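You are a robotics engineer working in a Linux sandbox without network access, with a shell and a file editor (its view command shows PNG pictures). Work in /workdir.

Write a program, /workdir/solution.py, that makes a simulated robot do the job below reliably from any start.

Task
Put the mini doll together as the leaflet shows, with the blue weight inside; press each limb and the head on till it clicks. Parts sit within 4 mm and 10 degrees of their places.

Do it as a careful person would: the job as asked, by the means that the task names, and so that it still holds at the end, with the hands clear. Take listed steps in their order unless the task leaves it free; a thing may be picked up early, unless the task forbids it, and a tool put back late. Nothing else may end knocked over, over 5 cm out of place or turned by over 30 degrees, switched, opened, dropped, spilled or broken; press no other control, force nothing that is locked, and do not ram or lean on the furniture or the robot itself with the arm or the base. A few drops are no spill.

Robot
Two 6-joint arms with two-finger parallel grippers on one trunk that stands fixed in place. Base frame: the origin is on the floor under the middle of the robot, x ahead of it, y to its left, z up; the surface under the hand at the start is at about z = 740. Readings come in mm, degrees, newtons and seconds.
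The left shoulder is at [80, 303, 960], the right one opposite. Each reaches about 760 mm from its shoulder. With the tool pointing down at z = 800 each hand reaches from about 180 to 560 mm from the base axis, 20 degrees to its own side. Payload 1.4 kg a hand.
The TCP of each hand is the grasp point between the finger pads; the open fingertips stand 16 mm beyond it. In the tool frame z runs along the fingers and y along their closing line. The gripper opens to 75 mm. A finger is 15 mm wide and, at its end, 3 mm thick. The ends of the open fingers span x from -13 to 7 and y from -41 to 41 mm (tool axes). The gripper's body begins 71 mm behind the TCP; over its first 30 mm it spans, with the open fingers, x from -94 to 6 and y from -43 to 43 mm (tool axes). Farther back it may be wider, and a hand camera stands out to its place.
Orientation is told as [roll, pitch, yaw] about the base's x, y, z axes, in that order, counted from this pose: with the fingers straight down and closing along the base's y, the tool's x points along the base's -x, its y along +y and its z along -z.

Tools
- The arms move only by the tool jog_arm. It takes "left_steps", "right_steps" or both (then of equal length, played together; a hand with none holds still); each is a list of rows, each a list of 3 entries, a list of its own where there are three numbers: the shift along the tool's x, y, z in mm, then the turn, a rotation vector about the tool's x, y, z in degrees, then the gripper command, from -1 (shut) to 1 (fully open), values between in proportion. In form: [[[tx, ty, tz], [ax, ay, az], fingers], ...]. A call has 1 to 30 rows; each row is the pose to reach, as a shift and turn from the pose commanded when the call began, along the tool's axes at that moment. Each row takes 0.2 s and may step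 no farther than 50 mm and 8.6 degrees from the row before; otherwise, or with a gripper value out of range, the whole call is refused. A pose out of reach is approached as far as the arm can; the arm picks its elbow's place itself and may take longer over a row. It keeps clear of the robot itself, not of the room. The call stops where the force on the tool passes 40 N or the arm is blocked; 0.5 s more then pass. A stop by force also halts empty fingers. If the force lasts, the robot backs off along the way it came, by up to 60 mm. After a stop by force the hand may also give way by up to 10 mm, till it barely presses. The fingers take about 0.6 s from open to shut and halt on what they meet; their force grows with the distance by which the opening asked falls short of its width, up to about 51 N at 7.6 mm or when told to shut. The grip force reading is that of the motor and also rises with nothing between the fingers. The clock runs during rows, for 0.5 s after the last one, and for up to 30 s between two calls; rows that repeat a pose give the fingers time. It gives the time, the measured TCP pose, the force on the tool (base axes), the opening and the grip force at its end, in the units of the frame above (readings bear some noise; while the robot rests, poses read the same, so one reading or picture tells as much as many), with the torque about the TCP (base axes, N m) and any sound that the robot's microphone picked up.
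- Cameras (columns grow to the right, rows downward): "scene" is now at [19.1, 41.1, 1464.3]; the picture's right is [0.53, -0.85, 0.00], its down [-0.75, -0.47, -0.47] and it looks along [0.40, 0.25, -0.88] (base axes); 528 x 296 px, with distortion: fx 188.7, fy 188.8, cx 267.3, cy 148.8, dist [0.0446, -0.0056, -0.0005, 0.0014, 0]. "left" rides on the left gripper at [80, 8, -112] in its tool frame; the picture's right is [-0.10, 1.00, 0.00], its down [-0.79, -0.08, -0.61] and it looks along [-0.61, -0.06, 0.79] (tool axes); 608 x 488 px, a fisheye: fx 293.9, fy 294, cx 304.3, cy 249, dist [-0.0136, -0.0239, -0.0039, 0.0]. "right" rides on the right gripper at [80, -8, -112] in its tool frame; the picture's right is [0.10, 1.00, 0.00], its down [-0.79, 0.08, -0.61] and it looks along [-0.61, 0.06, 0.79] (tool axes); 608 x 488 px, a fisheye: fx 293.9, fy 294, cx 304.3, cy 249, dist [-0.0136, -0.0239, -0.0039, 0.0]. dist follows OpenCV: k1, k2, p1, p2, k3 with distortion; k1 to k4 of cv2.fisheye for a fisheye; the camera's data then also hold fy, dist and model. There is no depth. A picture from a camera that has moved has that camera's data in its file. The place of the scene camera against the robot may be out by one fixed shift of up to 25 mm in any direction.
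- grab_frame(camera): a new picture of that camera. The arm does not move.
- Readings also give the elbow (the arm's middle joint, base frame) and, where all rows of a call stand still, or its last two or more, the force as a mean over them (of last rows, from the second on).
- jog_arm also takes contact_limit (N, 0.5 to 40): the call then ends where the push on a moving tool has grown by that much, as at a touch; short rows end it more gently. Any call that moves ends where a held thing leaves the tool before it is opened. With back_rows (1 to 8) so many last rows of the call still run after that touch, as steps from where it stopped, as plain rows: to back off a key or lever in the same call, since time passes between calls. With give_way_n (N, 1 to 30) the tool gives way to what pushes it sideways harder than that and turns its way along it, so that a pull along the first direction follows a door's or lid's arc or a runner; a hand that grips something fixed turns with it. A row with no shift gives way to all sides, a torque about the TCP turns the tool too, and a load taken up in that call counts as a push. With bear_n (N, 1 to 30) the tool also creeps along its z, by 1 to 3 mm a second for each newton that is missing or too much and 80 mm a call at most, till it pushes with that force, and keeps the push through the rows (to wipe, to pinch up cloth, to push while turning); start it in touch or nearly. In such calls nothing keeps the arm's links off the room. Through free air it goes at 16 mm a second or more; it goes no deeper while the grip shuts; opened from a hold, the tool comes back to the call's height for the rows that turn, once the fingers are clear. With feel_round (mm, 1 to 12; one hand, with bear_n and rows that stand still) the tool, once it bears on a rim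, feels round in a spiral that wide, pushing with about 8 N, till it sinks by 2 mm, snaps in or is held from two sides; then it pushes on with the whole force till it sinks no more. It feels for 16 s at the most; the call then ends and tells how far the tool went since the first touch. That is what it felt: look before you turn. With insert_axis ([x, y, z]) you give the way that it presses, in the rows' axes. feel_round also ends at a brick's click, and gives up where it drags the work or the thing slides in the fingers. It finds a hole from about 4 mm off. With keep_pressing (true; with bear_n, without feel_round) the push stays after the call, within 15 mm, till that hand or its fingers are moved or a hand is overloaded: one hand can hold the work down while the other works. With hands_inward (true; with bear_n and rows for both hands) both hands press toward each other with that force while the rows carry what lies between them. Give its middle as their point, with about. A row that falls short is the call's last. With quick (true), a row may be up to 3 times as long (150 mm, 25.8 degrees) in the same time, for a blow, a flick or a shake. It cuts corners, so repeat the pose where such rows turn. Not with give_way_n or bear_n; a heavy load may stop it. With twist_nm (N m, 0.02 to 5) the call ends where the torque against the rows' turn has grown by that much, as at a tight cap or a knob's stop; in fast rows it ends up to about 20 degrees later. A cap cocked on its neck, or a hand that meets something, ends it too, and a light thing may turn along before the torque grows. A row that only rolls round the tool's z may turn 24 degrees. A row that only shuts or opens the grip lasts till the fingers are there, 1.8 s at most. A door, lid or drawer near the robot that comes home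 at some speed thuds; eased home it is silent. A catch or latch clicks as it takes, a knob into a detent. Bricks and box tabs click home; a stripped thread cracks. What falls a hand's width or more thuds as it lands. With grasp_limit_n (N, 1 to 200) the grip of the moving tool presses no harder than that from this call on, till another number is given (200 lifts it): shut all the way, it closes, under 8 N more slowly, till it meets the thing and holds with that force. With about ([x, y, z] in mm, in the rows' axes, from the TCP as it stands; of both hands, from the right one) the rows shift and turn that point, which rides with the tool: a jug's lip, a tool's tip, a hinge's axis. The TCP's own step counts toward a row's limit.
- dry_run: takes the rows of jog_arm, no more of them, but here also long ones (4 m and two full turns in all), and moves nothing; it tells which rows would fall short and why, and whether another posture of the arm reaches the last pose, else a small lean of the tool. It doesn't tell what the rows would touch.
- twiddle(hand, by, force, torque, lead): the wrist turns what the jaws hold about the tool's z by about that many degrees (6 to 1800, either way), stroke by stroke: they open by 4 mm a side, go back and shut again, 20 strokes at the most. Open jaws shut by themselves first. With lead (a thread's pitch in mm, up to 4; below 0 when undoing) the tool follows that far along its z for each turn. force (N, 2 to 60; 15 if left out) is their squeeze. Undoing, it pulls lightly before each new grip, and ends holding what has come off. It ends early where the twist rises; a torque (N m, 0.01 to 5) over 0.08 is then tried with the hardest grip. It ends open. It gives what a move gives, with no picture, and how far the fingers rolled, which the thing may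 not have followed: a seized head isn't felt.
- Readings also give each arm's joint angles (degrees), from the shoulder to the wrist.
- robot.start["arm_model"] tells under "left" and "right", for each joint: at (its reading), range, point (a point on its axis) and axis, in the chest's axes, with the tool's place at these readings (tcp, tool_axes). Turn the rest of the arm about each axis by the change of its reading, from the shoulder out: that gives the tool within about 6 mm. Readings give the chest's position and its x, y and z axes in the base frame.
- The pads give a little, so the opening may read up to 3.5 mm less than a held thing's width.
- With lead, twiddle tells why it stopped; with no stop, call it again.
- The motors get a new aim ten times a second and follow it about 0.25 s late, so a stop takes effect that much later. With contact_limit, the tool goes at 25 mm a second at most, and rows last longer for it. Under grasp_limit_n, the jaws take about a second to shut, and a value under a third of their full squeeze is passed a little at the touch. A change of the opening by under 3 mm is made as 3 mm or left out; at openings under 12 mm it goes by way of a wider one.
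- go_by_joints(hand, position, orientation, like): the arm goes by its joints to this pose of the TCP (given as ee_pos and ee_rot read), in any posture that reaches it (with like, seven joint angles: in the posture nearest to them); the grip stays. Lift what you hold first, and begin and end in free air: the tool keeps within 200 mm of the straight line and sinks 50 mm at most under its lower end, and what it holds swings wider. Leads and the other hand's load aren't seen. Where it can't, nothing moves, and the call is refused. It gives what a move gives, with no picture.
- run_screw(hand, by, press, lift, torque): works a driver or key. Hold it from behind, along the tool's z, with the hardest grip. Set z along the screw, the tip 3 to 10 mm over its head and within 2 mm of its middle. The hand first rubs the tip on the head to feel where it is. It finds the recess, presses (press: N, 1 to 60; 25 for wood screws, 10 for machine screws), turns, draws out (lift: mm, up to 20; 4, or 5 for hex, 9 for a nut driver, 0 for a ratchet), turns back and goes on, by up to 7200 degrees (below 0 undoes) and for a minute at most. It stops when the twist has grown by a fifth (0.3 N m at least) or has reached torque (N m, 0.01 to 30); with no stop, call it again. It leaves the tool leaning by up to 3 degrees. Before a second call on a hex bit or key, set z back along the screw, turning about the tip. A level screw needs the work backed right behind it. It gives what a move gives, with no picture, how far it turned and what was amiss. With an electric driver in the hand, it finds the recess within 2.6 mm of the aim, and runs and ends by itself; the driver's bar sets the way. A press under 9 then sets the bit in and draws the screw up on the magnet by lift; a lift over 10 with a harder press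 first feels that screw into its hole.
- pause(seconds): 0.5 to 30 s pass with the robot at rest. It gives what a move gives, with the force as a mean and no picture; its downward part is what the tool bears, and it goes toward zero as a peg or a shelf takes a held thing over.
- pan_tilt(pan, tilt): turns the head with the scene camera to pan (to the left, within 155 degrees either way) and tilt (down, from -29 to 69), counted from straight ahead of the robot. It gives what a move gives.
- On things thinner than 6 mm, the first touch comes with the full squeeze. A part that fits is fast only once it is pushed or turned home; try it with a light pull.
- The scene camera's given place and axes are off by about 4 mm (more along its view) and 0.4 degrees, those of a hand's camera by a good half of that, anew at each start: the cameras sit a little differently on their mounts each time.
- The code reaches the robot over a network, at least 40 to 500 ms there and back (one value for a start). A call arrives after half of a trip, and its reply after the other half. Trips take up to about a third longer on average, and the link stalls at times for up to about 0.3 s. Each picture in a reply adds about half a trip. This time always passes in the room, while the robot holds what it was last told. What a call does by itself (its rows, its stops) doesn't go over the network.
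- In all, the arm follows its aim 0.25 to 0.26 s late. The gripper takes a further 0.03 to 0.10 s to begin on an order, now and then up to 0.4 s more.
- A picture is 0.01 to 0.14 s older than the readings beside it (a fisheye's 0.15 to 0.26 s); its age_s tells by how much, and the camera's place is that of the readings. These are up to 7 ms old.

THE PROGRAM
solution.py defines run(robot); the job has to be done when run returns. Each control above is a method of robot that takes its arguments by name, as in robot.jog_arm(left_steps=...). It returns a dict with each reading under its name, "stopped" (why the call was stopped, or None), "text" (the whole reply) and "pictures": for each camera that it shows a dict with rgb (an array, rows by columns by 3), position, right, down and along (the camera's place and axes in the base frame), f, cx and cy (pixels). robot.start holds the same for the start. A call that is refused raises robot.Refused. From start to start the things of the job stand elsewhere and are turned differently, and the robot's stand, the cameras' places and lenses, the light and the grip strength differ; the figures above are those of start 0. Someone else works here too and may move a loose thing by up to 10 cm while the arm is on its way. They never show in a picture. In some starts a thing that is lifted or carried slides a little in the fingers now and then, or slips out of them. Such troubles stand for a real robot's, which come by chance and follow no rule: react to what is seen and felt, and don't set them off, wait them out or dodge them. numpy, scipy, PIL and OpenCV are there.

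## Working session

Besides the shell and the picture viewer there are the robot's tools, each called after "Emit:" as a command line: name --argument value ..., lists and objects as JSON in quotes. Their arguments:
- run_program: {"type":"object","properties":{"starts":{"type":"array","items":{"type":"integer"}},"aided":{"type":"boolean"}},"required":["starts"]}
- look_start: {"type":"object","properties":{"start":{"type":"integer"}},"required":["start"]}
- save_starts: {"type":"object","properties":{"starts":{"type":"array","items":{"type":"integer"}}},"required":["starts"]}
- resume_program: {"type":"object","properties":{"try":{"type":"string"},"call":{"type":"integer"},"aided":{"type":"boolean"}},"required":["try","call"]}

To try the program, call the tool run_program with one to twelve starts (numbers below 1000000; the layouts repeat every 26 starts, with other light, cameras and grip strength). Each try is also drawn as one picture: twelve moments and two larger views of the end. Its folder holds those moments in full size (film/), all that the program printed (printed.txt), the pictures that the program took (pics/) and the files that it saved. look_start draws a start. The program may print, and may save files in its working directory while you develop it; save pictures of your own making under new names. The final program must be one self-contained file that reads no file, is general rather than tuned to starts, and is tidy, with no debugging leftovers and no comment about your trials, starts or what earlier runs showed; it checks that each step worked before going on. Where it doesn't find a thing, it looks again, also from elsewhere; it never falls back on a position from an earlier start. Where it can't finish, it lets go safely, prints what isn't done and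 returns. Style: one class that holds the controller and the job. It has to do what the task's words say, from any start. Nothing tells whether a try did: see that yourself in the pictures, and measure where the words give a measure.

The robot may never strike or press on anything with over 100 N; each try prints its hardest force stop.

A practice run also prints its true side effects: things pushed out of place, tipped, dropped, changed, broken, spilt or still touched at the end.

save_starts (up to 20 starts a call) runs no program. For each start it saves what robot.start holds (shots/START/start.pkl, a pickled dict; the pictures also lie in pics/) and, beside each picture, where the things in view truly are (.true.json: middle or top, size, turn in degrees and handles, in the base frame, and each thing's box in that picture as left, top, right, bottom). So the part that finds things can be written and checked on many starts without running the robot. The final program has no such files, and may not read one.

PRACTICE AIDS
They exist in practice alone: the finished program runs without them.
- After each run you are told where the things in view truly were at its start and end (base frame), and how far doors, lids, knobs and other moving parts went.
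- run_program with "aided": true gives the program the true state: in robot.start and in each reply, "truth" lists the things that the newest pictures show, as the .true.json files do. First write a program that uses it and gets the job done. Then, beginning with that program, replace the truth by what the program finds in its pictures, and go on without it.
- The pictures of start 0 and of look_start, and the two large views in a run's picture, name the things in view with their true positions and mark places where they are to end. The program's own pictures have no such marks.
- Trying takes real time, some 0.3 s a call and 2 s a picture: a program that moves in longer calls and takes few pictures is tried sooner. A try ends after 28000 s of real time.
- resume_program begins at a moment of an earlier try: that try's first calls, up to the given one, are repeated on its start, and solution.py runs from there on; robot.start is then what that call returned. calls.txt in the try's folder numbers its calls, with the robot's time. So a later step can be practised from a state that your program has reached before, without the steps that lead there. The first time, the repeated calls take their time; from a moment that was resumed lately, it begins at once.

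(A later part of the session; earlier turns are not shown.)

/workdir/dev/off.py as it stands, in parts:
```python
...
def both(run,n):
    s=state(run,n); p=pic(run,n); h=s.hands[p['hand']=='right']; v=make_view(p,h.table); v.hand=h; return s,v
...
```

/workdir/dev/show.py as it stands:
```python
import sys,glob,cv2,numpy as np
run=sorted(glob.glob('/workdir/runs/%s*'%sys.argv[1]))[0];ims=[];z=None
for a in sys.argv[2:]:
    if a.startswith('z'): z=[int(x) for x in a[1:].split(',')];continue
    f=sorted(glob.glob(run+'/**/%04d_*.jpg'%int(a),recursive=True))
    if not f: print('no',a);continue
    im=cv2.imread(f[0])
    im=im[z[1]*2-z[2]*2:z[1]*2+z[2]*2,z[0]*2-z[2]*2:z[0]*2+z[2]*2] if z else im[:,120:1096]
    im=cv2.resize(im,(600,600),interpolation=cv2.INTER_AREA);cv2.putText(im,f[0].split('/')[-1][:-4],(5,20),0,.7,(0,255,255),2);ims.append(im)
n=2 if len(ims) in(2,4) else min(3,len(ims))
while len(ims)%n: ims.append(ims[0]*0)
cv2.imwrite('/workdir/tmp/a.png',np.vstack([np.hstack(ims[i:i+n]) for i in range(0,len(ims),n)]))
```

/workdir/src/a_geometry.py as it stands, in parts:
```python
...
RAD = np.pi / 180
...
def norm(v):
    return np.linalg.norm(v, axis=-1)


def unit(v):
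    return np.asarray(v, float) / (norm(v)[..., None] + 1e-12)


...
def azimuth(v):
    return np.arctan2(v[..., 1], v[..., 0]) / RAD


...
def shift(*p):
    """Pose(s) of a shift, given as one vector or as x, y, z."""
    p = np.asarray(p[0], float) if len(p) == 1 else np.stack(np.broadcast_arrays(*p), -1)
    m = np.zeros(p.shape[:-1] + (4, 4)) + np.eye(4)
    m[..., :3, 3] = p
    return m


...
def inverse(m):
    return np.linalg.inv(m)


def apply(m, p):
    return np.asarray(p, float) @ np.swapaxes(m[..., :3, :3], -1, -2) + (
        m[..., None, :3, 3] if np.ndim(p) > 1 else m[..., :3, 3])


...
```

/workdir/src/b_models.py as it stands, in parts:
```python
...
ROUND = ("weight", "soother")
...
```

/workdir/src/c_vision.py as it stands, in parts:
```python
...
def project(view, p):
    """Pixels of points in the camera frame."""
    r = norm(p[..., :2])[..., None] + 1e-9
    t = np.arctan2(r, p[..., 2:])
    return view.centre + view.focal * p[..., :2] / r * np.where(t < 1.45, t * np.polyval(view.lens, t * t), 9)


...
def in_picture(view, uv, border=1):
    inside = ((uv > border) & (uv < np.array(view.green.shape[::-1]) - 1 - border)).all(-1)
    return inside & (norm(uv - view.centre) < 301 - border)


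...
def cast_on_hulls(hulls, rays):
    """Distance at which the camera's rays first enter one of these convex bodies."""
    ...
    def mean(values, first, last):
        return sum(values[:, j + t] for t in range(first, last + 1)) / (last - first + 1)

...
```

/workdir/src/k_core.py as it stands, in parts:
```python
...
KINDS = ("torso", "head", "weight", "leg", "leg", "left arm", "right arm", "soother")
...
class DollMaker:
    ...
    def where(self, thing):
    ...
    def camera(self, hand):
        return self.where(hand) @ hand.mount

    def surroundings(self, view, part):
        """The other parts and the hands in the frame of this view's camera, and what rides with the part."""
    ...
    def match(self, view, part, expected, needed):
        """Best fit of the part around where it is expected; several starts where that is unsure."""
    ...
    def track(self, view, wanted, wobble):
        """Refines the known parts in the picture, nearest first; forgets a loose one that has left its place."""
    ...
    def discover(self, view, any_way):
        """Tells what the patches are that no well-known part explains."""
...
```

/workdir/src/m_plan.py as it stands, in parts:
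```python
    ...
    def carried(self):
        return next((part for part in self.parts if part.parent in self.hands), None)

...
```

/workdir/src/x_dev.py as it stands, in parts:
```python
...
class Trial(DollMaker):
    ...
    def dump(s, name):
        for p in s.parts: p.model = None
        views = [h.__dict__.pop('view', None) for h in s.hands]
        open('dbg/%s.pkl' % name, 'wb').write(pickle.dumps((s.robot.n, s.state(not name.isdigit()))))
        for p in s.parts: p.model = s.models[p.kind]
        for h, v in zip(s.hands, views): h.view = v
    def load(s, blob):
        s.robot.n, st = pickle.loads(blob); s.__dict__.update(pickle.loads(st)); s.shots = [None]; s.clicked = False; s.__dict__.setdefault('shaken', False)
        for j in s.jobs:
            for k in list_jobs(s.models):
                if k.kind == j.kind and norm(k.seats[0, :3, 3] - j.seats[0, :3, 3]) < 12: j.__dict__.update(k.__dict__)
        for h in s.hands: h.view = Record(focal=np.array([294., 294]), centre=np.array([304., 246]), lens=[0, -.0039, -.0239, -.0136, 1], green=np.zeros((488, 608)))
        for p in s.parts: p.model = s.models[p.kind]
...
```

Emit:
run_program --starts '[1,6,11]' --aided true

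```text
start 1: the program ran to its end; ended at 690 s after 318 calls; force stops 0; side effects: none; picture: runs/046_start1/film.png
truly, at the start (base frame, mm): mini doll torso middle [461.0, 117.0, 788.0], turned 145.0 degrees; body weight middle [426.0, 59.0, 781.0], turned 68.0 degrees; mini doll leg middle [330.0, 115.0, 758.0], turned 80.0 degrees; mini doll leg middle [597.0, -57.0, 758.0], turned 70.0 degrees; mini doll arm middle [459.0, 245.0, 750.0], turned -102.0 degrees; mini doll arm middle [511.0, 25.0, 750.0], turned -137.0 degrees; mini doll head middle [654.0, -128.0, 774.0], turned -146.0 degrees; magnetic soother middle [606.0, 50.0, 748.0], turned 26.0 degrees
truly, at the end (base frame, mm): mini doll torso middle [484.0, -46.0, 763.0], turned -160.0 degrees; body weight middle [369.0, 27.0, 751.0], turned 147.0 degrees; mini doll leg middle [330.0, 115.0, 758.0], turned 80.0 degrees; mini doll leg middle [741.0, -143.0, 752.0], turned -12.0 degrees; mini doll arm middle [459.0, 245.0, 750.0], turned -102.0 degrees; mini doll arm middle [564.0, 81.0, 750.0], turned -69.0 degrees; mini doll head middle [412.0, -5.0, 767.0], turned -167.0 degrees; magnetic soother middle [604.0, 47.0, 748.0], turned 19.0 degrees; leaflet middle [707.0, 320.0, 873.0], turned -51.0 degrees
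.96/57/0 !sooth:0.19/48/0
#237 look right True head:0.68/238/0 weigh:0.77/216/0 leg:0.92/301/0 leg:0.87/170/0 right:0.95/58/0 !sooth:0.19/46/0
#241 look right True head:0.65/240/1 weigh:0.78/212/0 leg:0.92/311/1 leg:0.88/172/0 right:0.93/51/0
#245 look right True head:0.66/244/1 weigh:0.79/215/0 leg:0.97/175/0 leg:0.88/172/0 right:0.94/47/0
#246 picked 25.4 [ 0.81 -0.17 -1.74 -0.41 -0.23 -0.24]
#254 FORGET leg
#254 DROPPED leg 99.88000259527989
#258 FOUND leg [ 746. -107.  754.    2.    0. -107.] merit 0.91
#258 look right True head:0.68/225/0 weigh:0.91/174/0 leg:0.90/188/0 sooth:0.60/60/1
#258 TRUTH [{'centre': [330.0, 115.0, 758.0], 'yaw': 80.0, 'tilt': 90}, {'centre': [741.0, -143.0, 752.0], 'yaw': -12.0, 'tilt': 95}]
#258 LIES leg up [-0.02  0.01  1.  ] middle [ 733.91 -145.55  755.64]
#261 look right True leg:0.70/319/1
#261 TRUTH [{'centre': [330.0, 115.0, 758.0], 'yaw': 80.0, 'tilt': 90}, {'centre': [741.0, -143.0, 752.0], 'yaw': -12.0, 'tilt': 95}]
#261 LIES leg up [-0.01  0.01  1.  ] middle [ 734.21 -145.15  756.14]
#261 PICK left soother at [604.88  43.77 740.73   0.01   0.01  16.88] tilt 44
#267 look left False leg:0.65/207/1 !sooth:0.51/104/1
#268 look left False leg:0.64/208/0 !sooth:0.50/104/1
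#268 FORGET soother
#268 Setback the soother is not where it was
#268 RECOVER [('pick', 2276), ('pick', 1901), ('grip', 1876), ('find_in_place', 1862)]
#271 PICK left head at [ 404.01 -143.86  767.2   -80.72   41.33   -0.13] tilt 32
#275 look left True head:0.70/288/2
#278 look left True head:0.69/359/0
#280 look left True head:0.67/374/0
#282 look left True head:0.61/334/0
#289 look left False !head:0.46/261/0
#290 look left True head:0.52/304/1
#292 picked 58.1 [ 0.18 -4.64  0.66 -9.13  2.1  -0.98]
#304 FORGET head
#304 DROPPED head 87.39617277029186
#309 look left True !weigh:0.27/176/5 leg:0.98/138/0
#309 TRUTH [{'centre': [412.0, -5.0, 767.0], 'yaw': -167.0, 'tilt': 80}]
#311 look left True leg:0.67/162/0
#311 TRUTH [{'centre': [412.0, -5.0, 767.0], 'yaw': -167.0, 'tilt': 80}]
#311 PICK left weight at [369.87 -23.3  751.33 -86.47  28.38 -19.5 ] tilt 32
#314 FOUND head [398.  24. 762.  85.  -8.  43.] merit 0.78
#314 look left False head:0.76/289/2 !weigh:0.00/216/0 leg:0.89/311/1
#315 look left False head:0.78/243/1 !weigh:0.00/135/0 leg:0.93/309/0
#315 FORGET weight
#315 Setback the weight is not where it was
#315 RECOVER [('pick', 2276), ('pick', 1901), ('grip', 1876), ('find_in_place', 1862)]
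#317 Setback list index out of range
#317 RECOVER []

start 6: the program ran to its end; ended at 1014 s after 484 calls; force stops 0; side effects: md torso on the floor; md head on the floor; picture: runs/046_start6/film.png
truly, at the start (base frame, mm): mini doll torso middle [329.0, 128.0, 788.0], turned -139.0 degrees; body weight middle [442.0, 182.0, 781.0], turned 114.0 degrees; mini doll leg middle [433.0, 126.0, 758.0], turned -11.0 degrees; mini doll leg middle [321.0, 38.0, 758.0], turned -23.0 degrees; mini doll arm middle [577.0, 182.0, 750.0], turned -153.0 degrees; mini doll arm middle [562.0, -45.0, 750.0], turned 148.0 degrees; mini doll head middle [493.0, -136.0, 774.0], turned -100.0 degrees; magnetic soother middle [499.0, 34.0, 748.0], turned 77.0 degrees
truly, at the end (base frame, mm): body weight middle [340.0, 219.0, 751.0], turned 67.0 degrees; mini doll leg middle [361.0, 94.0, 756.0], turned -10.0 degrees; mini doll leg middle [316.0, 6.0, 752.0], turned -91.0 degrees; mini doll arm middle [577.0, 182.0, 750.0], turned -153.0 degrees; mini doll arm middle [588.0, -258.0, 750.0], turned -137.0 degrees; magnetic soother middle [533.0, 28.0, 748.0], turned 56.0 degrees; leaflet middle [752.0, 8.0, 873.0], turned -93.0 degrees
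6  39.66  91.02] tilt 24
#416 look left True leg:0.97/283/2 leg:0.91/243/0 !sooth:0.40/57/0
#418 look left True leg:0.95/319/0 leg:0.83/176/0 !sooth:0.38/52/0
#420 look left True leg:0.96/332/0 leg:0.83/131/0 !sooth:0.32/50/0
#422 look left True leg:0.94/333/0 leg:0.80/106/0 !sooth:0.25/47/0
#426 look left True leg:0.92/213/0 leg:0.77/158/0 !sooth:0.21/47/0
#427 picked 24.8 [-1.03  3.06  0.71  0.14 -0.92 -1.01]
#430 jog_arm ['heard: thud']
#431 FORGET leg
#431 DROPPED leg 92.07545694537531
#436 FOUND leg [346.  57. 754. 124.  96.  29.] merit 0.90
#436 look left True weigh:0.95/196/1 leg:0.96/239/0 leg:0.90/206/0 lefta:0.84/132/1 sooth:0.91/61/0
#436 TRUTH [{'centre': [361.0, 94.0, 756.0], 'yaw': -10.0, 'tilt': 92}, {'centre': [316.0, 6.0, 752.0], 'yaw': -91.0, 'tilt': 95}]
#436 LIES leg up [ 0.06  0.48 -0.87] middle [357.42  96.16 753.87]
#439 look left True leg:0.70/308/1 leg:0.84/233/1 lefta:0.90/119/0 !sooth:0.42/59/0
#439 TRUTH [{'centre': [361.0, 94.0, 756.0], 'yaw': -10.0, 'tilt': 92}, {'centre': [316.0, 6.0, 752.0], 'yaw': -91.0, 'tilt': 95}]
#439 LIES leg up [ 0.05  0.48 -0.87] middle [357.52  96.18 753.86]
#439 PICK right left arm at [ 541.23 -144.52  752.24    3.58    0.85  -41.76] tilt 24
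#446 look right True leg:0.57/128/0 leg:0.95/168/0 lefta:0.91/248/1 sooth:0.71/37/0
#448 look right True !leg:0.46/132/0 leg:0.93/166/1 lefta:0.93/265/7
#451 look right True !leg:0.50/135/0 leg:0.92/161/0 lefta:0.97/239/0
#455 look right True !leg:0.47/129/0 leg:0.81/152/0 lefta:0.96/245/0
#461 settle right False 6 [ 0.35 -0.88 -0.61  0.09  0.17 -0.47] bias [ 0.05 -0.07 -0.3   0.2   0.   -0.01] band [0.2  0.54 0.4  0.37 0.43 0.28]
#464 look right True !leg:0.45/131/0 leg:0.84/153/0 lefta:0.93/147/0
#465 picked 17.6 [ 0.14  0.5  -0.15 -0.35  1.7   0.38]
#468 FORGET left arm
#468 DROPPED left arm 91.40752905801945
#472 look right True 
#472 TRUTH [{'centre': [577.0, 182.0, 750.0], 'yaw': -153.0, 'tilt': 93}, {'centre': [588.0, -258.0, 750.0], 'yaw': -137.0, 'tilt': 91}]
#474 look right True 
#474 TRUTH [{'centre': [577.0, 182.0, 750.0], 'yaw': -153.0, 'tilt': 93}, {'centre': [588.0, -258.0, 750.0], 'yaw': -137.0, 'tilt': 91}]
#474 PICK right soother at [528.4   31.78 741.07  -0.01   0.02  54.45] tilt 32
#477 look right False right:1.01/169/2 !sooth:0.45/91/1
#478 look right False right:1.01/172/0 !sooth:0.46/92/0
#478 FORGET soother
#478 Setback the soother is not where it was
#478 RECOVER [('pick', 2276), ('pick', 1901), ('grip', 1876), ('find_in_place', 1862)]

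start 11: the program ran to its end; ended at 987 s after 512 calls; force stops 0; side effects: md torso on the floor; picture: runs/046_start11/film.png
truly, at the start (base frame, mm): mini doll torso middle [414.0, 358.0, 788.0], turned 106.0 degrees; body weight middle [448.0, 94.0, 781.0], turned -175.0 degrees; mini doll leg middle [540.0, 321.0, 758.0], turned -21.0 degrees; mini doll leg middle [381.0, -40.0, 758.0], turned 43.0 degrees; mini doll arm middle [476.0, 163.0, 750.0], turned -156.0 degrees; mini doll arm middle [615.0, 56.0, 750.0], turned -167.0 degrees; mini doll head middle [553.0, -160.0, 774.0], turned -105.0 degrees; magnetic soother middle [350.0, 114.0, 748.0], turned 76.0 degrees
truly, at the end (base frame, mm): body weight middle [442.0, 57.0, 751.0], turned 173.0 degrees; mini doll leg middle [668.0, 406.0, 758.0], turned -139.0 degrees; mini doll leg middle [381.0, -40.0, 758.0], turned 43.0 degrees; mini doll arm middle [476.0, 162.0, 750.0], turned -156.0 degrees; mini doll arm middle [643.0, -12.0, 750.0], turned 66.0 degrees; mini doll head middle [349.0, 222.0, 765.0], turned 10.0 degrees; magnetic soother middle [445.0, 140.0, 748.0], turned 134.0 degrees; leaflet middle [798.0, -25.0, 873.0], turned -91.0 degrees
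.53    8.4  -103.2  -146.36] tilt 16
#439 look left True leg:0.88/308/2 right:0.92/149/0
#441 look left True leg:0.80/359/5
#443 look left True leg:0.75/392/1
#446 look left True leg:0.73/393/0
#452 look left True leg:0.76/282/3
#453 picked 25.4 [ 0.07  1.46 -0.9   4.1   0.13 -0.7 ]
#458 FORGET leg
#458 DROPPED leg 78.92221264989762
#463 FOUND soother [443. 136. 740.  -0.   0.  -7.] merit 0.83
#463 look left True head:1.02/52/0 lefta:0.90/61/0 right:0.94/199/0 sooth:0.75/64/0
#463 TRUTH [{'centre': [668.0, 406.0, 758.0], 'yaw': -139.0, 'tilt': 90}, {'centre': [381.0, -40.0, 758.0], 'yaw': 43.0, 'tilt': 90}]
#467 FOUND leg [633. 380. 754.   0.  -0.  35.] merit 0.94
#467 look left True weigh:0.87/74/0 leg:0.96/230/0 right:0.83/208/1 !sooth:0.16/43/0
#467 TRUTH [{'centre': [668.0, 406.0, 758.0], 'yaw': -139.0, 'tilt': 90}, {'centre': [381.0, -40.0, 758.0], 'yaw': 43.0, 'tilt': 90}]
#467 LIES leg up [0.01 0.   1.  ] middle [665.5  403.46 756.9 ]
#467 PICK right left arm at [ 550.58 -101.67  752.05    3.21    2.81   20.49] tilt 40
#472 look right True lefta:0.89/311/0 right:0.91/152/0
#476 look right True lefta:0.90/355/4 right:0.85/148/1
#478 look right True lefta:0.92/329/1 right:0.84/140/1
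#481 look right True lefta:0.90/273/1 right:0.87/138/0
#486 look right True lefta:0.93/262/4 right:0.84/132/0
#487 picked 23.0 [ 0.93  0.26  2.13 -0.89  3.2   2.58]
#492 jog_arm ['heard: thud']
#493 FORGET left arm
#493 DROPPED left arm 106.24487602726282
#499 FOUND left arm [606. -38. 769. 157. -28.  -8.] merit 0.80
#499 look right True leg:0.96/186/0 lefta:0.98/56/1
#499 TRUTH [{'centre': [476.0, 162.0, 750.0], 'yaw': -156.0, 'tilt': 91}, {'centre': [643.0, -12.0, 750.0], 'yaw': 66.0, 'tilt': 91}]
#499 LIES left arm up [-0.03  0.36 -0.93] middle [632.16 -28.18 760.68]
#503 look right True lefta:0.84/261/10
#503 TRUTH [{'centre': [476.0, 162.0, 750.0], 'yaw': -156.0, 'tilt': 91}, {'centre': [643.0, -12.0, 750.0], 'yaw': 66.0, 'tilt': 91}]
#503 LIES left arm up [-0.02  0.02 -1.  ] middle [639.48 -15.52 753.13]
#503 PICK right soother at [442.57 135.98 739.99  -0.01   0.01  -6.57] tilt 32
#507 look right False head:0.97/241/2 weigh:0.73/135/3 leg:0.97/84/3 lefta:0.92/116/2 right:0.87/264/9 !sooth:0.29/91/0
#508 look right False head:0.97/242/2 weigh:0.98/139/1 leg:0.97/84/0 lefta:0.90/113/0 right:0.87/257/0 !sooth:0.29/92/0
#508 FORGET soother
#508 Setback the soother is not where it was
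#508 RECOVER [('pick', 2276), ('pick', 1901), ('grip', 1876), ('find_in_place', 1862)]
```

```bash
cd /workdir/runs; for d in 046*; do echo == $d; grep -e DROPPED -e LIES -e TRUTH -e Setback -e FOUND $d/printed.txt | sed 's/  */ /g' | awk '/DROPPED/{p=1} p' | sed "s/'centre': //g; s/'yaw': //g; s/'tilt': /t/g; s/\.0,/,/g; s/\.0\]/]/g" | cut -c1-130 | awk '/TRUTH/{if(last==$3$4$5$6$7$8$9)next; last=$3$4$5$6$7$8$9} {print}'; done
```

```text
== 046_start1
#59 DROPPED head 66.18720282583222
#66 TRUTH [{[422, -114, 765], 153, t97}]
#89 DROPPED torso 102.2331982586116
#93 TRUTH [{[454, 98, 788], 120, t0}]
#96 FOUND torso [454. 96. 740. 0. -0. 26.] merit 0.86
#96 TRUTH [{[454, 97, 788], 116, t0}]
#96 LIES torso up [ 0. -0. 1.] middle [457.17 97.71 788.94]
#101 FOUND weight [423. 55. 750. 88. -24. -24.] merit 0.87
#104 FOUND leg [ 565. -41. 754. -0. -1. -118.] merit 0.94
#104 Setback the leg has moved
#132 DROPPED left arm 64.30217706971521
#136 TRUTH [{[459, 245, 750], -102, t93}, {[535, 77, 750], -76, t91}]
#164 DROPPED soother 56.142571388909374
#167 TRUTH [{[604, 47, 748], 19, t113}]
#172 FOUND soother [ 607. 36. 751. -112. -13. 16.] merit 0.79
#174 FOUND soother [608. 38. 740. -0. 0. 17.] merit 0.77
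#182 FOUND left arm [ 550. 102. 753. -1. 44. -145.] merit 0.77
#188 DROPPED torso 99.19786865186026
#193 TRUTH [{[480, -47, 763], -161, t94}]
#202 FOUND head [ 404. -144. 768. -81. 40. 0.] merit 0.77
#217 DROPPED weight 71.5033981346906
#223 FOUND weight [369. -23. 754. -88. 29. -20.] merit 0.88
#223 TRUTH [{[391, 13, 751], 150, t90}]
#223 LIES weight up [-0.1 -0.99 -0.04] middle [390.24 11.3 751.98]
#226 LIES weight up [-0.1 -0.99 -0.01] middle [390.39 11.19 751.21]
#254 DROPPED leg 99.88000259527989
#258 FOUND leg [ 746. -107. 754. 2. 0. -107.] merit 0.91
#258 TRUTH [{[330, 115, 758], 80, t90}, {[741, -143, 752], -12, t95}]
#258 LIES leg up [-0.02 0.01 1. ] middle [ 733.91 -145.55 755.64]
#261 LIES leg up [-0.01 0.01 1. ] middle [ 734.21 -145.15 756.14]
#268 Setback the soother is not where it was
#304 DROPPED head 87.39617277029186
#309 TRUTH [{[412, -5, 767], -167, t80}]
#314 FOUND head [398. 24. 762. 85. -8. 43.] merit 0.78
#315 Setback the weight is not where it was
#317 Setback list index out of range
== 046_start11
#62 DROPPED head 66.18720282583222
#65 FOUND head [ 550. 78. 771. 33. 117. -111.] merit 0.91
#65 TRUTH [{[543, 49, 765], 10, t97}]
#65 LIES head up [-0.45 -0.89 -0.08] middle [543.69 44.82 767.06]
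#68 LIES head up [-0.47 -0.88 -0.1 ] middle [542.61 45.87 766.81]
#90 DROPPED torso 102.2331982586116
#95 TRUTH [{[-569, 602, 23], 136, t95}]
#122 DROPPED weight 67.37319116576985
#127 FOUND weight [448. 62. 752. 91. -11. -10.] merit 0.91
#127 TRUTH [{[438, 24, 751], 167, t90}]
#127 LIES weight up [ 0. 1. -0.03] middle [438.46 22.88 751.39]
#129 LIES weight up [-0.01 1. 0. ] middle [437.96 22.65 750.4 ]
#156 DROPPED leg 105.58753020734312
#161 FOUND leg [554. 287. 754. -28. -59. 120.] merit 0.87
#161 TRUTH [{[524, 318, 756], -142, t92}, {[381, -40, 758], 43, t90}]
#161 LIES leg up [-0.01 -0.79 0.61] middle [525.51 315.93 755.44]
#164 LIES leg up [-0.03 -0.73 0.69] middle [525.16 316.46 754.84]
#188 DROPPED left arm 102.29005312378716
#193 FOUND left arm [618. 9. 752. 2. 3. -0.] merit 0.90
#193 TRUTH [{[476, 163, 750], -156, t93}, {[641, -8, 750], -90, t91}]
#193 LIES left arm up [-0.05 0.04 1. ] middle [639.15 -10.66 750.54]
#196 LIES left arm up [-0.04 0.05 1. ] middle [639.14 -10.77 750.76]
#201 FOUND soother [411. 110. 740. -0. 0. -0.] merit 0.95
#201 Setback the soother has moved
#243 DROPPED head 58.46429005753161
#249 TRUTH [{[518, 248, 765], 77, t97}]
#257 FOUND head [488. 259. 772. -36. 98. -68.] merit 0.86
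#276 DROPPED weight 60.3593492776013
#280 FOUND weight [446. 74. 750. 89. 1. 2.] merit 0.89
#280 TRUTH [{[449, 34, 751], -178, t90}]
#280 LIES weight up [0.01 1. 0.01] middle [447.2 33.24 750.69]
#283 LIES weight up [0.01 1. 0.01] middle [447.2 33.09 750.37]
#306 DROPPED leg 85.66122938390257
#310 FOUND leg [ 601. 342. 755. 8. -88. -155.] merit 0.88
#310 TRUTH [{[562, 347, 752], 94, t95}, {[381, -40, 758], 43, t90}]
#310 LIES leg up [-0.06 0.85 0.52] middle [560.85 342.34 754.28]
#313 LIES leg up [-0.05 0.89 0.45] middle [560.5 342.72 753.99]
#340 DROPPED left arm 97.73954137066714
#347 FOUND left arm [ 551. -101. 752. 2. 4. 20.] merit 0.93
#347 TRUTH [{[476, 163, 750], -156, t93}, {[582, -111, 750], -70, t91}]
#347 LIES left arm up [-0.06 0.05 1. ] middle [ 578.48 -112.21 750.23]
#350 LIES left arm up [-0.04 0.06 1. ] middle [ 578.25 -112.55 750.35]
#372 DROPPED soother 63.989487113531716
#376 TRUTH [{[445, 140, 748], 134, t113}]
#400 DROPPED head 60.332237631252845
#404 FOUND head [ 350. 254. 769. 29. 111. -108.] merit 0.81
#404 TRUTH [{[349, 222, 765], 10, t97}]
#404 LIES head up [-0.52 -0.86 -0.02] middle [348.33 220.86 767.07]
#406 FOUND soother [449. 135. 740. 0. -0. -7.] merit 0.80
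#406 LIES head up [-0.5 -0.86 -0.1 ] middle [347.61 221.05 766.63]
#427 DROPPED weight 86.74205159505152
#431 FOUND weight [435. 15. 751. -91. 6. -5.] merit 0.89
#431 TRUTH [{[442, 57, 751], 173, t90}]
#431 LIES weight up [-0.01 -1. -0.01] middle [440.01 54.87 750.82]
#434 LIES weight up [-0.01 -1. -0.01] middle [440.04 55. 750.74]
#458 DROPPED leg 78.92221264989762
#463 FOUND soother [443. 136. 740. -0. 0. -7.] merit 0.83
#463 TRUTH [{[668, 406, 758], -139, t90}, {[381, -40, 758], 43, t90}]
#467 FOUND leg [633. 380. 754. 0. -0. 35.] merit 0.94
#467 LIES leg up [0.01 0. 1. ] middle [665.5 403.46 756.9 ]
#493 DROPPED left arm 106.24487602726282
#499 FOUND left arm [606. -38. 769. 157. -28. -8.] merit 0.80
#499 TRUTH [{[476, 162, 750], -156, t91}, {[643, -12, 750], 66, t91}]
#499 LIES left arm up [-0.03 0.36 -0.93] middle [632.16 -28.18 760.68]
#503 LIES left arm up [-0.02 0.02 -1. ] middle [639.48 -15.52 753.13]
#508 Setback the soother is not where it was
== 046_start6
#59 DROPPED head 66.18720282583222
#62 TRUTH [{[426, 45, 765], -16, t97}]
#71 FOUND head [ 439. 75. 773. -40. -120. 111.] merit 0.84
#86 DROPPED torso 54.45546332392528
#91 FOUND leg [ 353. 11. 754. -3. -131. 123.] merit 0.91
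#91 TRUTH [{[554, 195, 23], 51, t94}]
#113 DROPPED weight 76.23952131309038
#118 FOUND weight [419. 204. 740. 0. 0. -2.] merit 0.93
#118 TRUTH [{[424, 201, 781], 112, t0}]
#118 LIES weight up [-0. 0. 1.] middle [419.46 203.54 780.44]
#121 LIES weight up [-0. -0. 1.] middle [419.64 203.45 780.64]
#144 DROPPED leg 87.58052982541345
#148 FOUND leg [470. 76. 754. -24. -39. 114.] merit 0.89
#148 TRUTH [{[453, 107, 756], -153, t92}, {[316, 6, 752], -91, t95}]
#148 LIES leg up [-0.02 -0.62 0.78] middle [448.8 110.63 756.11]
#151 LIES leg up [-0.02 -0.67 0.74] middle [448.54 110.51 755.64]
#173 DROPPED left arm 92.81418593019404
#178 TRUTH [{[577, 182, 750], -153, t93}, {[533, -104, 750], -162, t91}]
#181 FOUND left arm [ 556. -113. 751. -91. -134. 29.] merit 0.79
#181 LIES left arm up [ 0.03 -0.43 -0.9 ] middle [531.07 -99.92 759.6 ]
#205 DROPPED soother 56.113090586806145
#209 TRUTH [{[510, 35, 748], 51, t113}]
#215 FOUND soother [ 512. 35. 751. -114. -38. 52.] merit 0.84
#232 DROPPED head 78.63155687309103
#236 TRUTH [{[353, -112, 767], 171, t98}]
#256 DROPPED weight 89.2686645395031
#260 FOUND weight [303. 231. 750. 78. 55. 58.] merit 0.88
#260 TRUTH [{[347, 216, 751], 73, t90}]
#260 LIES weight up [0.04 1. 0. ] middle [341.27 218.74 750.05]
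#263 LIES weight up [ 0.04 1. -0. ] middle [341.52 218.62 750.47]
#286 DROPPED leg 88.78330573257327
#290 FOUND leg [392. 31. 754. 39. 43. 90.] merit 0.87
#290 TRUTH [{[393, 70, 756], 9, t92}, {[316, 6, 752], -91, t95}]
#290 LIES leg up [0.01 0.78 0.62] middle [389.31 71.62 756.15]
#292 FOUND head [ 350. -141. 775. -52. 100. 85.] merit 0.78
#292 LIES leg up [-0.02 0.73 0.69] middle [388.99 71.76 755.59]
#311 DROPPED left arm 75.20093501448638
#315 FOUND left arm [ 541. -144. 752. 4. 2. -41.] merit 0.93
#315 TRUTH [{[577, 182, 750], -153, t93}, {[547, -178, 750], -132, t91}]
#315 LIES left arm up [-0.06 0.06 1. ] middle [ 544.31 -172.93 750.02]
#318 LIES left arm up [-0.04 0.05 1. ] middle [ 544.03 -172.85 750.52]
#344 DROPPED soother 97.88599345764399
#349 FOUND soother [530. 34. 740. 0. -0. 54.] merit 0.77
#349 TRUTH [{[533, 28, 748], 56, t113}]
#349 LIES soother up [0. 0. 1.] middle [529.73 33.56 747.5 ]
#351 LIES soother up [0. 0. 1.] middle [529.78 33.38 747.5 ]
#370 DROPPED head 54.43684149838872
#374 TRUTH [{[817, -449, 26], 41, t89}]
#405 DROPPED weight 72.6998662276731
#409 FOUND weight [374. 205. 750. -61. -66. 31.] merit 0.89
#409 TRUTH [{[340, 219, 751], 67, t90}]
#409 LIES weight up [ 0.47 -0.88 0.04] middle [335.73 221.36 751.64]
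#412 LIES weight up [ 0.47 -0.88 0.02] middle [335.96 221.2 751.4 ]
#431 DROPPED leg 92.07545694537531
#436 FOUND leg [346. 57. 754. 124. 96. 29.] merit 0.90
#436 TRUTH [{[361, 94, 756], -10, t92}, {[316, 6, 752], -91, t95}]
#436 LIES leg up [ 0.06 0.48 -0.87] middle [357.42 96.16 753.87]
#439 LIES leg up [ 0.05 0.48 -0.87] middle [357.52 96.18 753.86]
#468 DROPPED left arm 91.40752905801945
#472 TRUTH [{[577, 182, 750], -153, t93}, {[588, -258, 750], -137, t91}]
#478 Setback the soother is not where it was
```

```bash
cd /workdir/dev; python3 show.py 046_start1 267 261; cp ../tmp/a.png ../tmp/b.png; python3 show.py 046_start11 507 463
```

```text
(no output)
```

View /workdir/tmp/a.png

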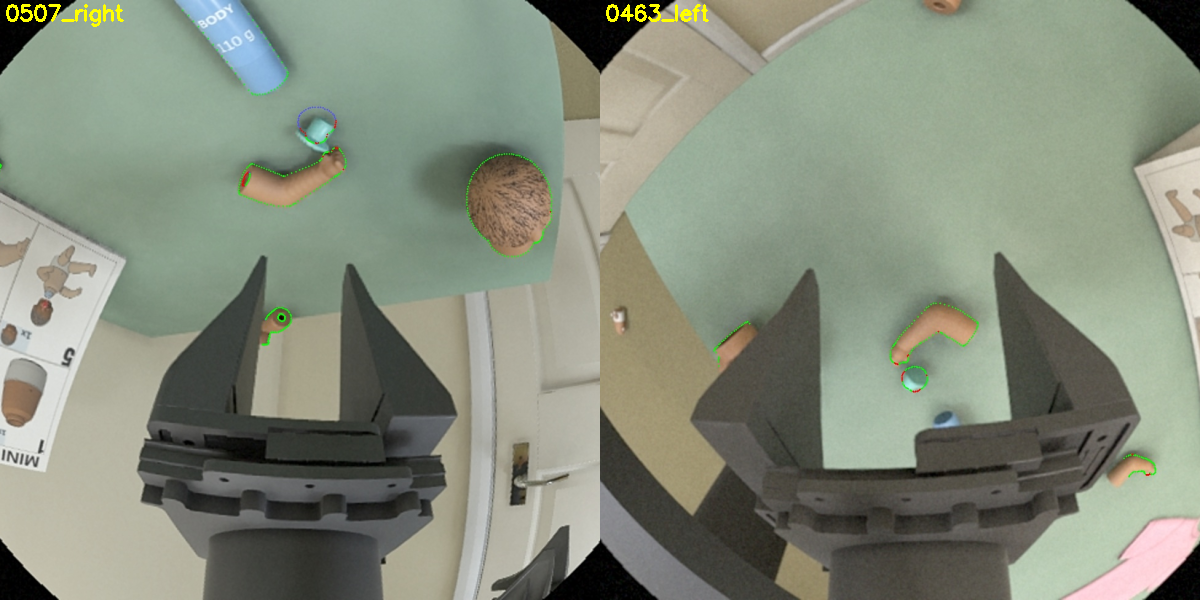

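```bash
cd /workdir/dev; grep -e ' look ' -e DROPPED ../runs/046_start1/printed.txt | grep -A2 DROPPED | cut -c1-60 | head -40; python3 show.py 046_start1 66 69 136 167 193 261
```

```text
#59 DROPPED head 66.18720282583222
#66 look right True leg:0.96/190/1 sooth:0.91/55/0
#69 look right True leg:0.95/238/0 sooth:0.91/48/0
--
#89 DROPPED torso 102.2331982586116
#93 look left True leg:0.96/216/0 right:0.87/201/0 sooth:0.8
#96 look left True torso:0.86/755/1 leg:0.92/221/1 lefta:0.8
--
#132 DROPPED left arm 64.30217706971521
#136 look right True torso:0.86/476/9 weigh:0.94/209/0 leg:0
#141 look right True torso:0.90/301/0 weigh:0.93/231/1 leg:0
--
#164 DROPPED soother 56.142571388909374
#167 look left True torso:0.87/514/3 weigh:0.95/198/1 leg:0.
#170 look left True leg:0.93/310/3
--
#188 DROPPED torso 99.19786865186026
#193 look left True leg:0.97/212/0 right:0.90/196/0 !sooth:0
#197 look left True weigh:0.96/164/1 leg:0.97/69/0 leg:0.84/
--
#217 DROPPED weight 71.5033981346906
#223 look right True head:0.69/165/0 weigh:0.93/206/0 leg:0.
#226 look right True head:0.71/300/1 weigh:0.92/233/1 leg:0.
--
#254 DROPPED leg 99.88000259527989
#258 look right True head:0.68/225/0 weigh:0.91/174/0 leg:0.
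#261 look right True leg:0.70/319/1
--
#304 DROPPED head 87.39617277029186
#309 look left True !weigh:0.27/176/5 leg:0.98/138/0
#311 look left True leg:0.67/162/0
```

View /workdir/tmp/a.png

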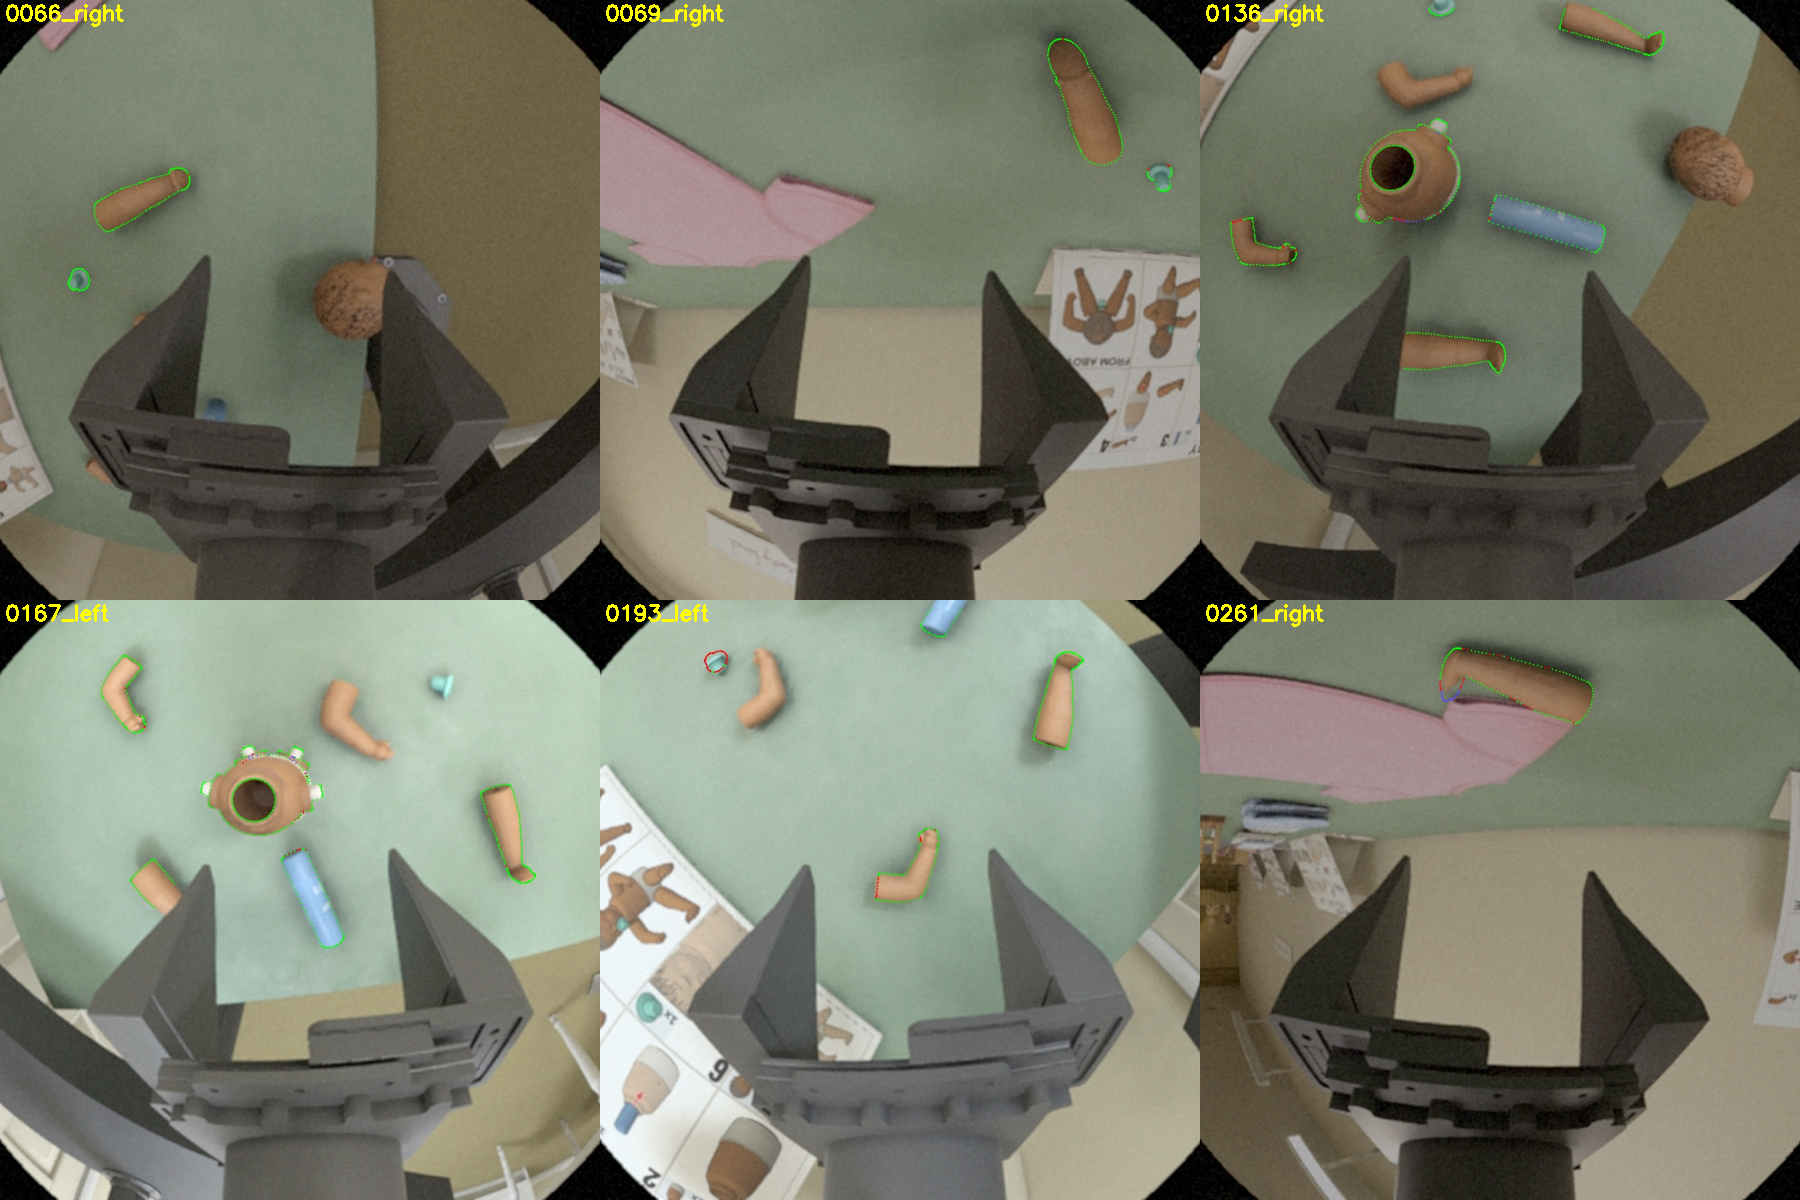

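```bash
cd /workdir/dev; cat > lost.py <<'EOF'
"""recognition of dropped parts: lost.py [kinds]"""
from off import *
import re,time
def cases():
    out=[]
    for d in sorted(glob.glob('/workdir/runs/046*')):
        run=d.split('/')[-1]+'/'; run=run[:-1]; lying={}; last=None; idx={'head':1,'torso':0,'weight':2,'leg':3,'left arm':5,'soother':7}
        lines=open(d+'/printed.txt').read().split('\n'); init=None
        for i,l in enumerate(lines):
            m=re.match(r'#(\d+) (\w+) (.*)',l)
            if not m: continue
            n,w,r=int(m[1]),m[2],m[3]
            if w=='picked':
                lying.pop(pk,None)
            if w=='PICK': pk=r.split(' at ')[0].split(' ',1)[1]
            if w=='DROPPED':
                k=r.rsplit(' ',1)[0]; T=[eval(x.split('TRUTH')[1]) for x in lines[i:i+12] if 'TRUTH' in x][:2][-1]
                T=T[-1 if (k=='left arm' or (k=='leg' and d.endswith('start1'))) else 0]
                if T['centre'][2]>700: lying[k]=(T,n)
            if w=='look':
                for k,(T,n0) in lying.items(): out.append((run,n,idx[k],T,n0))
    return out
def exact(run): return run
def one(c):
    run,n,k,T,n0=c
    import off
    off.rundir=lambda r:'/workdir/runs/'+r
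    s,v=both(run,n); p=s.parts[k]; h=v.hand; h.view=v
    P=apply(inverse(s.camera(h)),np.array(T['centre'],float)); uv=project(v,P)
    if norm(P)>330 or norm(P)<135 or not in_picture(v,uv,p.model.radius*294/norm(P)*.9+5): return
    if s.carried(): return
    probe=P+np.array([[0,0,0],[1,0,0],[-1,0,0],[0,1,0],[0,-1,0],[.7,.7,0],[-.7,.7,0]])*p.model.radius*.8
    if (cast_on_hulls(s.surroundings(v,p).hulls,unit(probe))<norm(P)).any(): return
    p.pose=None; p.parent=None; p.last_seen=shift(T['centre'])
    for q in s.parts: q.fit=None
    s.say=lambda *a:None; t=time.time(); s.track(v,(),12); s.discover(v,False); t=time.time()-t
    if p.pose is None: return c,None,norm(P),t
    return c,(s.where(p),p.fit.merit,p.fit.match,norm(apply(s.where(p),p.model.middle)-T['centre'])),norm(P),t
def truth_tilt(kind,P):
    return np.arccos(P[2,2])/RAD
if __name__=='__main__':
    from multiprocessing import Pool
    C=[c for c in cases() if len(sys.argv)<2 or KINDS[c[2]].split()[-1] in sys.argv[1].split(',')]
    G={}
    for c in C: G.setdefault((c[2],c[0],c[4]),[]).append(c)
    f='/workdir/tmp/lost_sel.pkl'; sel=pickle.load(open(f,'rb')) if os.path.exists(f) else None
    if sel: C=[c for c in C if c[:3] in sel]
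    R=[r for r in Pool(2).map(one,C,1) if r]
    if not sel and len(sys.argv)<2:
        G={}
        for r in R: G.setdefault((r[0][2],r[0][0],r[0][4]),[]).append(r[0][:3])
        pickle.dump({x for g in G.values() for x in (g if len(g)<7 else [g[int(i)] for i in np.linspace(0,len(g)-1,6)])},open(f,'wb'))
    G={}
    for r in R: G.setdefault((r[0][2],r[0][0],r[0][4]),[]).append(r)
    for key in sorted(G):
        g=G[key]; print(KINDS[key[0]],key[1][4:],key[2],'t%d:'%g[0][0][3]['tilt'],end=' ')
        for c,r,d,t in g[:8]:
            if r is None: print('#%d/%d --'%(c[1],d),end='; '); continue
            u=r[0][2,:3]; k=KINDS[key[0]]
            a='%d'%(np.arctan2(u[1],u[2])/RAD) if k[-3:] in('leg','arm') else '%d'%(np.arccos(u[2])/RAD)+('' if k in ROUND else ',%d'%azimuth(u))
            print('#%d/%d <%s> %.2f%s'%(c[1],d,a,r[1],' FAR' if r[3]>22 else ''),end='; ')
        print()
    print('found',np.mean([r[1] is not None for r in R]),len(R),'time',np.mean([r[3] for r in R]))
EOF
export OMP_NUM_THREADS=1 OPENBLAS_NUM_THREADS=1; time timeout 570 python3 lost.py
```

```text
real	9m30.077s
user	3m36.068s
sys	0m10.237s
```

```bash
cd /workdir/dev; pkill -f lost.py; export OMP_NUM_THREADS=1 OPENBLAS_NUM_THREADS=1; nproc; uptime; cat > /tmp/t.py <<'EOF'
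import sys; sys.path.insert(0,'/workdir/dev')
from lost import *
C=cases(); print(len(C))
t=time.time()
for c in C[:12]:
    r=one(c); print(c[:3], r and (r[1] is not None), round(time.time()-t,1))
EOF
timeout 200 python3 /tmp/t.py
```

```text
1
 03:33:43 up  9:57,  0 users,  load average: 0.18, 0.93, 0.93
965
('046_start1', 66, 1) None 0.4
('046_start1', 69, 1) None 0.5
('046_start1', 74, 1) None 0.5
('046_start1', 76, 1) False 0.7
('046_start1', 78, 1) False 1.0
('046_start1', 80, 1) False 1.2
('046_start1', 84, 1) None 1.2
('046_start1', 93, 1) None 1.2
('046_start1', 93, 0) None 1.3
('046_start1', 96, 1) None 1.3
('046_start1', 96, 0) True 4.3
('046_start1', 101, 1) None 4.3
```

```bash
cd /workdir/dev; export OMP_NUM_THREADS=1 OPENBLAS_NUM_THREADS=1; python3 - <<'EOF'
s=open('lost.py').read()
s=s.replace("def one(c):\n","def one(c,dry=False):\n    try: return one_(c,dry)\n    except Exception as e: print('EXC',c[:3],repr(e))\ndef one_(c,dry):\n")
s=s.replace("    p.pose=None; p.parent=None;","    if dry: return (c,)\n    p.pose=None; p.parent=None;")
i=s.index("    G={}\n    for c in C"); j=s.index("    G={}\n    for r in R: G.setdefault((r[0][2],r[0][0],r[0][4]),[]).append(r)\n")
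s=s[:i]+'''    f='/workdir/tmp/lost_sel.pkl'
    if not os.path.exists(f):
        G={}
        for c in cases():
            if one(c,True): G.setdefault((c[2],c[0],c[4]),[]).append(c[:3])
        pickle.dump({x for g in G.values() for x in (g if len(g)<6 else [g[int(i)] for i in np.linspace(0,len(g)-1,5)])},open(f,'wb'))
    sel=pickle.load(open(f,'rb')); C=[c for c in C if c[:3] in sel]; print(len(C),flush=True)
    import multiprocessing
    R=[r for r in multiprocessing.get_context('spawn').Pool(2).map(one,C,1) if r]
'''+s[j:]
open('lost.py','w').write(s)
EOF
time timeout 500 python3 lost.py
```

```text
bash: 12065 Killed                     timeout 500 python3 lost.py

real	0m51.354s
user	0m8.645s
sys	0m8.849s
```

```bash
cd /workdir/dev; free -m | head -2; export OMP_NUM_THREADS=1 OPENBLAS_NUM_THREADS=1; sed -i 's/^    try: return one_(c,dry)/    import gc; gc.collect()\n    try: return one_(c,dry)/' lost.py; time timeout 560 python3 lost.py
```

```text
               total        used        free      shared  buff/cache   available
Mem:            3984         274        3805          13          58        3710
137
torso start1 89 t0: #96/156 <0,-4> 0.86; #101/320 <0,-88> 0.81; #112/219 --; #167/236 <0,29> 0.82; #174/160 --; 
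torso start1 188 t94: #202/226 --; #204/197 --; #230/217 --; #311/179 --; #315/237 --; 
head start1 59 t97: #76/326 --; #80/312 --; #226/208 --; #275/204 --; #282/149 --; 
head start1 304 t80: #309/289 --; #314/213 <83,58> 0.78; #315/213 --; 
head start11 62 t97: #68/206 --; #109/210 <96,-119> 0.90; #170/160 --; #199/317 <96,-118> 0.91; #218/135 <96,-119> 0.83; 
head start11 243 t97: #289/241 <96,-119> 0.90; #310/259 <89,-122> 0.93; #380/258 <97,-119> 0.92; #387/159 <96,-119> 0.93; #391/138 <96,-119> 0.90; 
head start11 400 t97: #404/304 <90,-121> 0.81; #406/201 <96,-118> 0.93; #507/243 <89,-151> 0.82; #508/244 <92,60> 0.79; 
head start6 59 t97: #71/284 <97,-100> 0.84; #100/306 <97,-119> 0.81; #124/218 <89,-115> 0.88; #213/151 --; #224/137 <95,-119> 0.89; 
head start6 232 t98: #315/304 <86,146> 0.91; #355/200 <93,145> 0.87; #358/163 <92,147> 0.87; #360/145 <97,141> 0.91; #362/137 --; 
weight start1 217 t90: #223/280 <92> 0.88; #230/285 <89> 0.88; #237/243 <89> 0.83; #309/305 <90> 0.88 FAR; #315/219 <89> 0.90 FAR; 
weight start11 122 t90: #127/263 <91> 0.91; #193/283 <87> 0.89; #208/219 <90> 0.91; #218/166 <90> 0.85; #260/177 <91> 0.89; 
weight start11 276 t90: #280/286 <89> 0.89; #355/224 <91> 0.90; #363/167 <91> 0.88; #387/301 <89> 0.89; #411/172 <91> 0.91; 
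weight start11 427 t90: #431/281 <90> 0.89; #434/200 <89> 0.90; 
weight start6 113 t0: #118/253 <0> 0.93; #124/160 <0> 0.95; #209/314 <0> 0.95; #236/267 <0> 0.91; #247/174 <0> 0.94; 
weight start6 256 t90: #260/284 <89> 0.88; #263/199 <91> 0.90; #290/329 <90> 0.87; #382/203 <87> 0.89; #386/136 <88> 0.88; 
weight start6 405 t90: #409/276 <87> 0.89; #412/201 <91> 0.91; 
leg start1 254 t95: #261/211 <-91> 0.80; 
leg start11 156 t92: #161/273 <-52> 0.87; #164/199 <-53> 0.84; #289/202 <-1> 0.82; 
leg start11 306 t95: #313/201 <88> 0.90; #383/222 <115> 0.82; #389/178 <115> 0.77; #391/171 <91> 0.88; #439/215 <112> 0.86; 
leg start6 144 t92: #148/283 <-38> 0.89; #209/285 --; #243/286 <-50> 0.85; #249/227 <-53> 0.85; #266/195 <-51> 0.83; 
leg start6 286 t92: #290/267 <51> 0.87; #292/198 <53> 0.84; #349/281 <49> 0.88; #382/276 <51> 0.87; #416/203 <1> 0.82; 
leg start6 431 t92: #436/272 <151> 0.90; #439/198 <53> 0.84; 
left arm start1 132 t91: #136/285 --; #141/239 --; #172/266 --; #193/302 --; #226/328 --; 
left arm start11 188 t91: #193/325 <2> 0.90; #196/203 <2> 0.91; #252/284 <2> 0.91; #260/272 <3> 0.93; #325/172 <3> 0.92; 
left arm start11 340 t91: #347/284 <2> 0.93; #350/207 <3> 0.94; #472/204 <2> 0.91; #476/176 <3> 0.91; 
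left arm start11 493 t91: #503/224 --; 
left arm start6 173 t91: #178/261 --; #189/251 --; #215/305 --; #224/264 --; #299/183 --; 
left arm start6 311 t91: #315/275 <3> 0.93; #318/207 <2> 0.91; #446/209 <1> 0.92; #448/172 <2> 0.93; 
left arm start6 468 t91: #472/283 --; 
soother start1 164 t113: #167/300 --; #172/322 <112> 0.79; #230/313 <113> 0.87; #237/274 <115> 0.86; #268/187 <113> 0.87; 
soother start11 372 t113: #376/296 --; #387/209 --; #406/306 <0> 0.80; #463/291 <0> 0.83; #508/208 --; 
soother start6 205 t113: #209/281 --; #236/276 <113> 0.76; #269/255 --; #299/222 <0> 0.76; #329/151 <114> 0.85; 
soother start6 344 t113: #349/287 <0> 0.77; #358/304 --; #416/283 <113> 0.91; #422/242 <113> 0.91; #478/207 --; 
found 0.7153284671532847 137 time 3.2115897784267897
real	4m34.820s
user	7m9.739s
sys	0m38.905s
```

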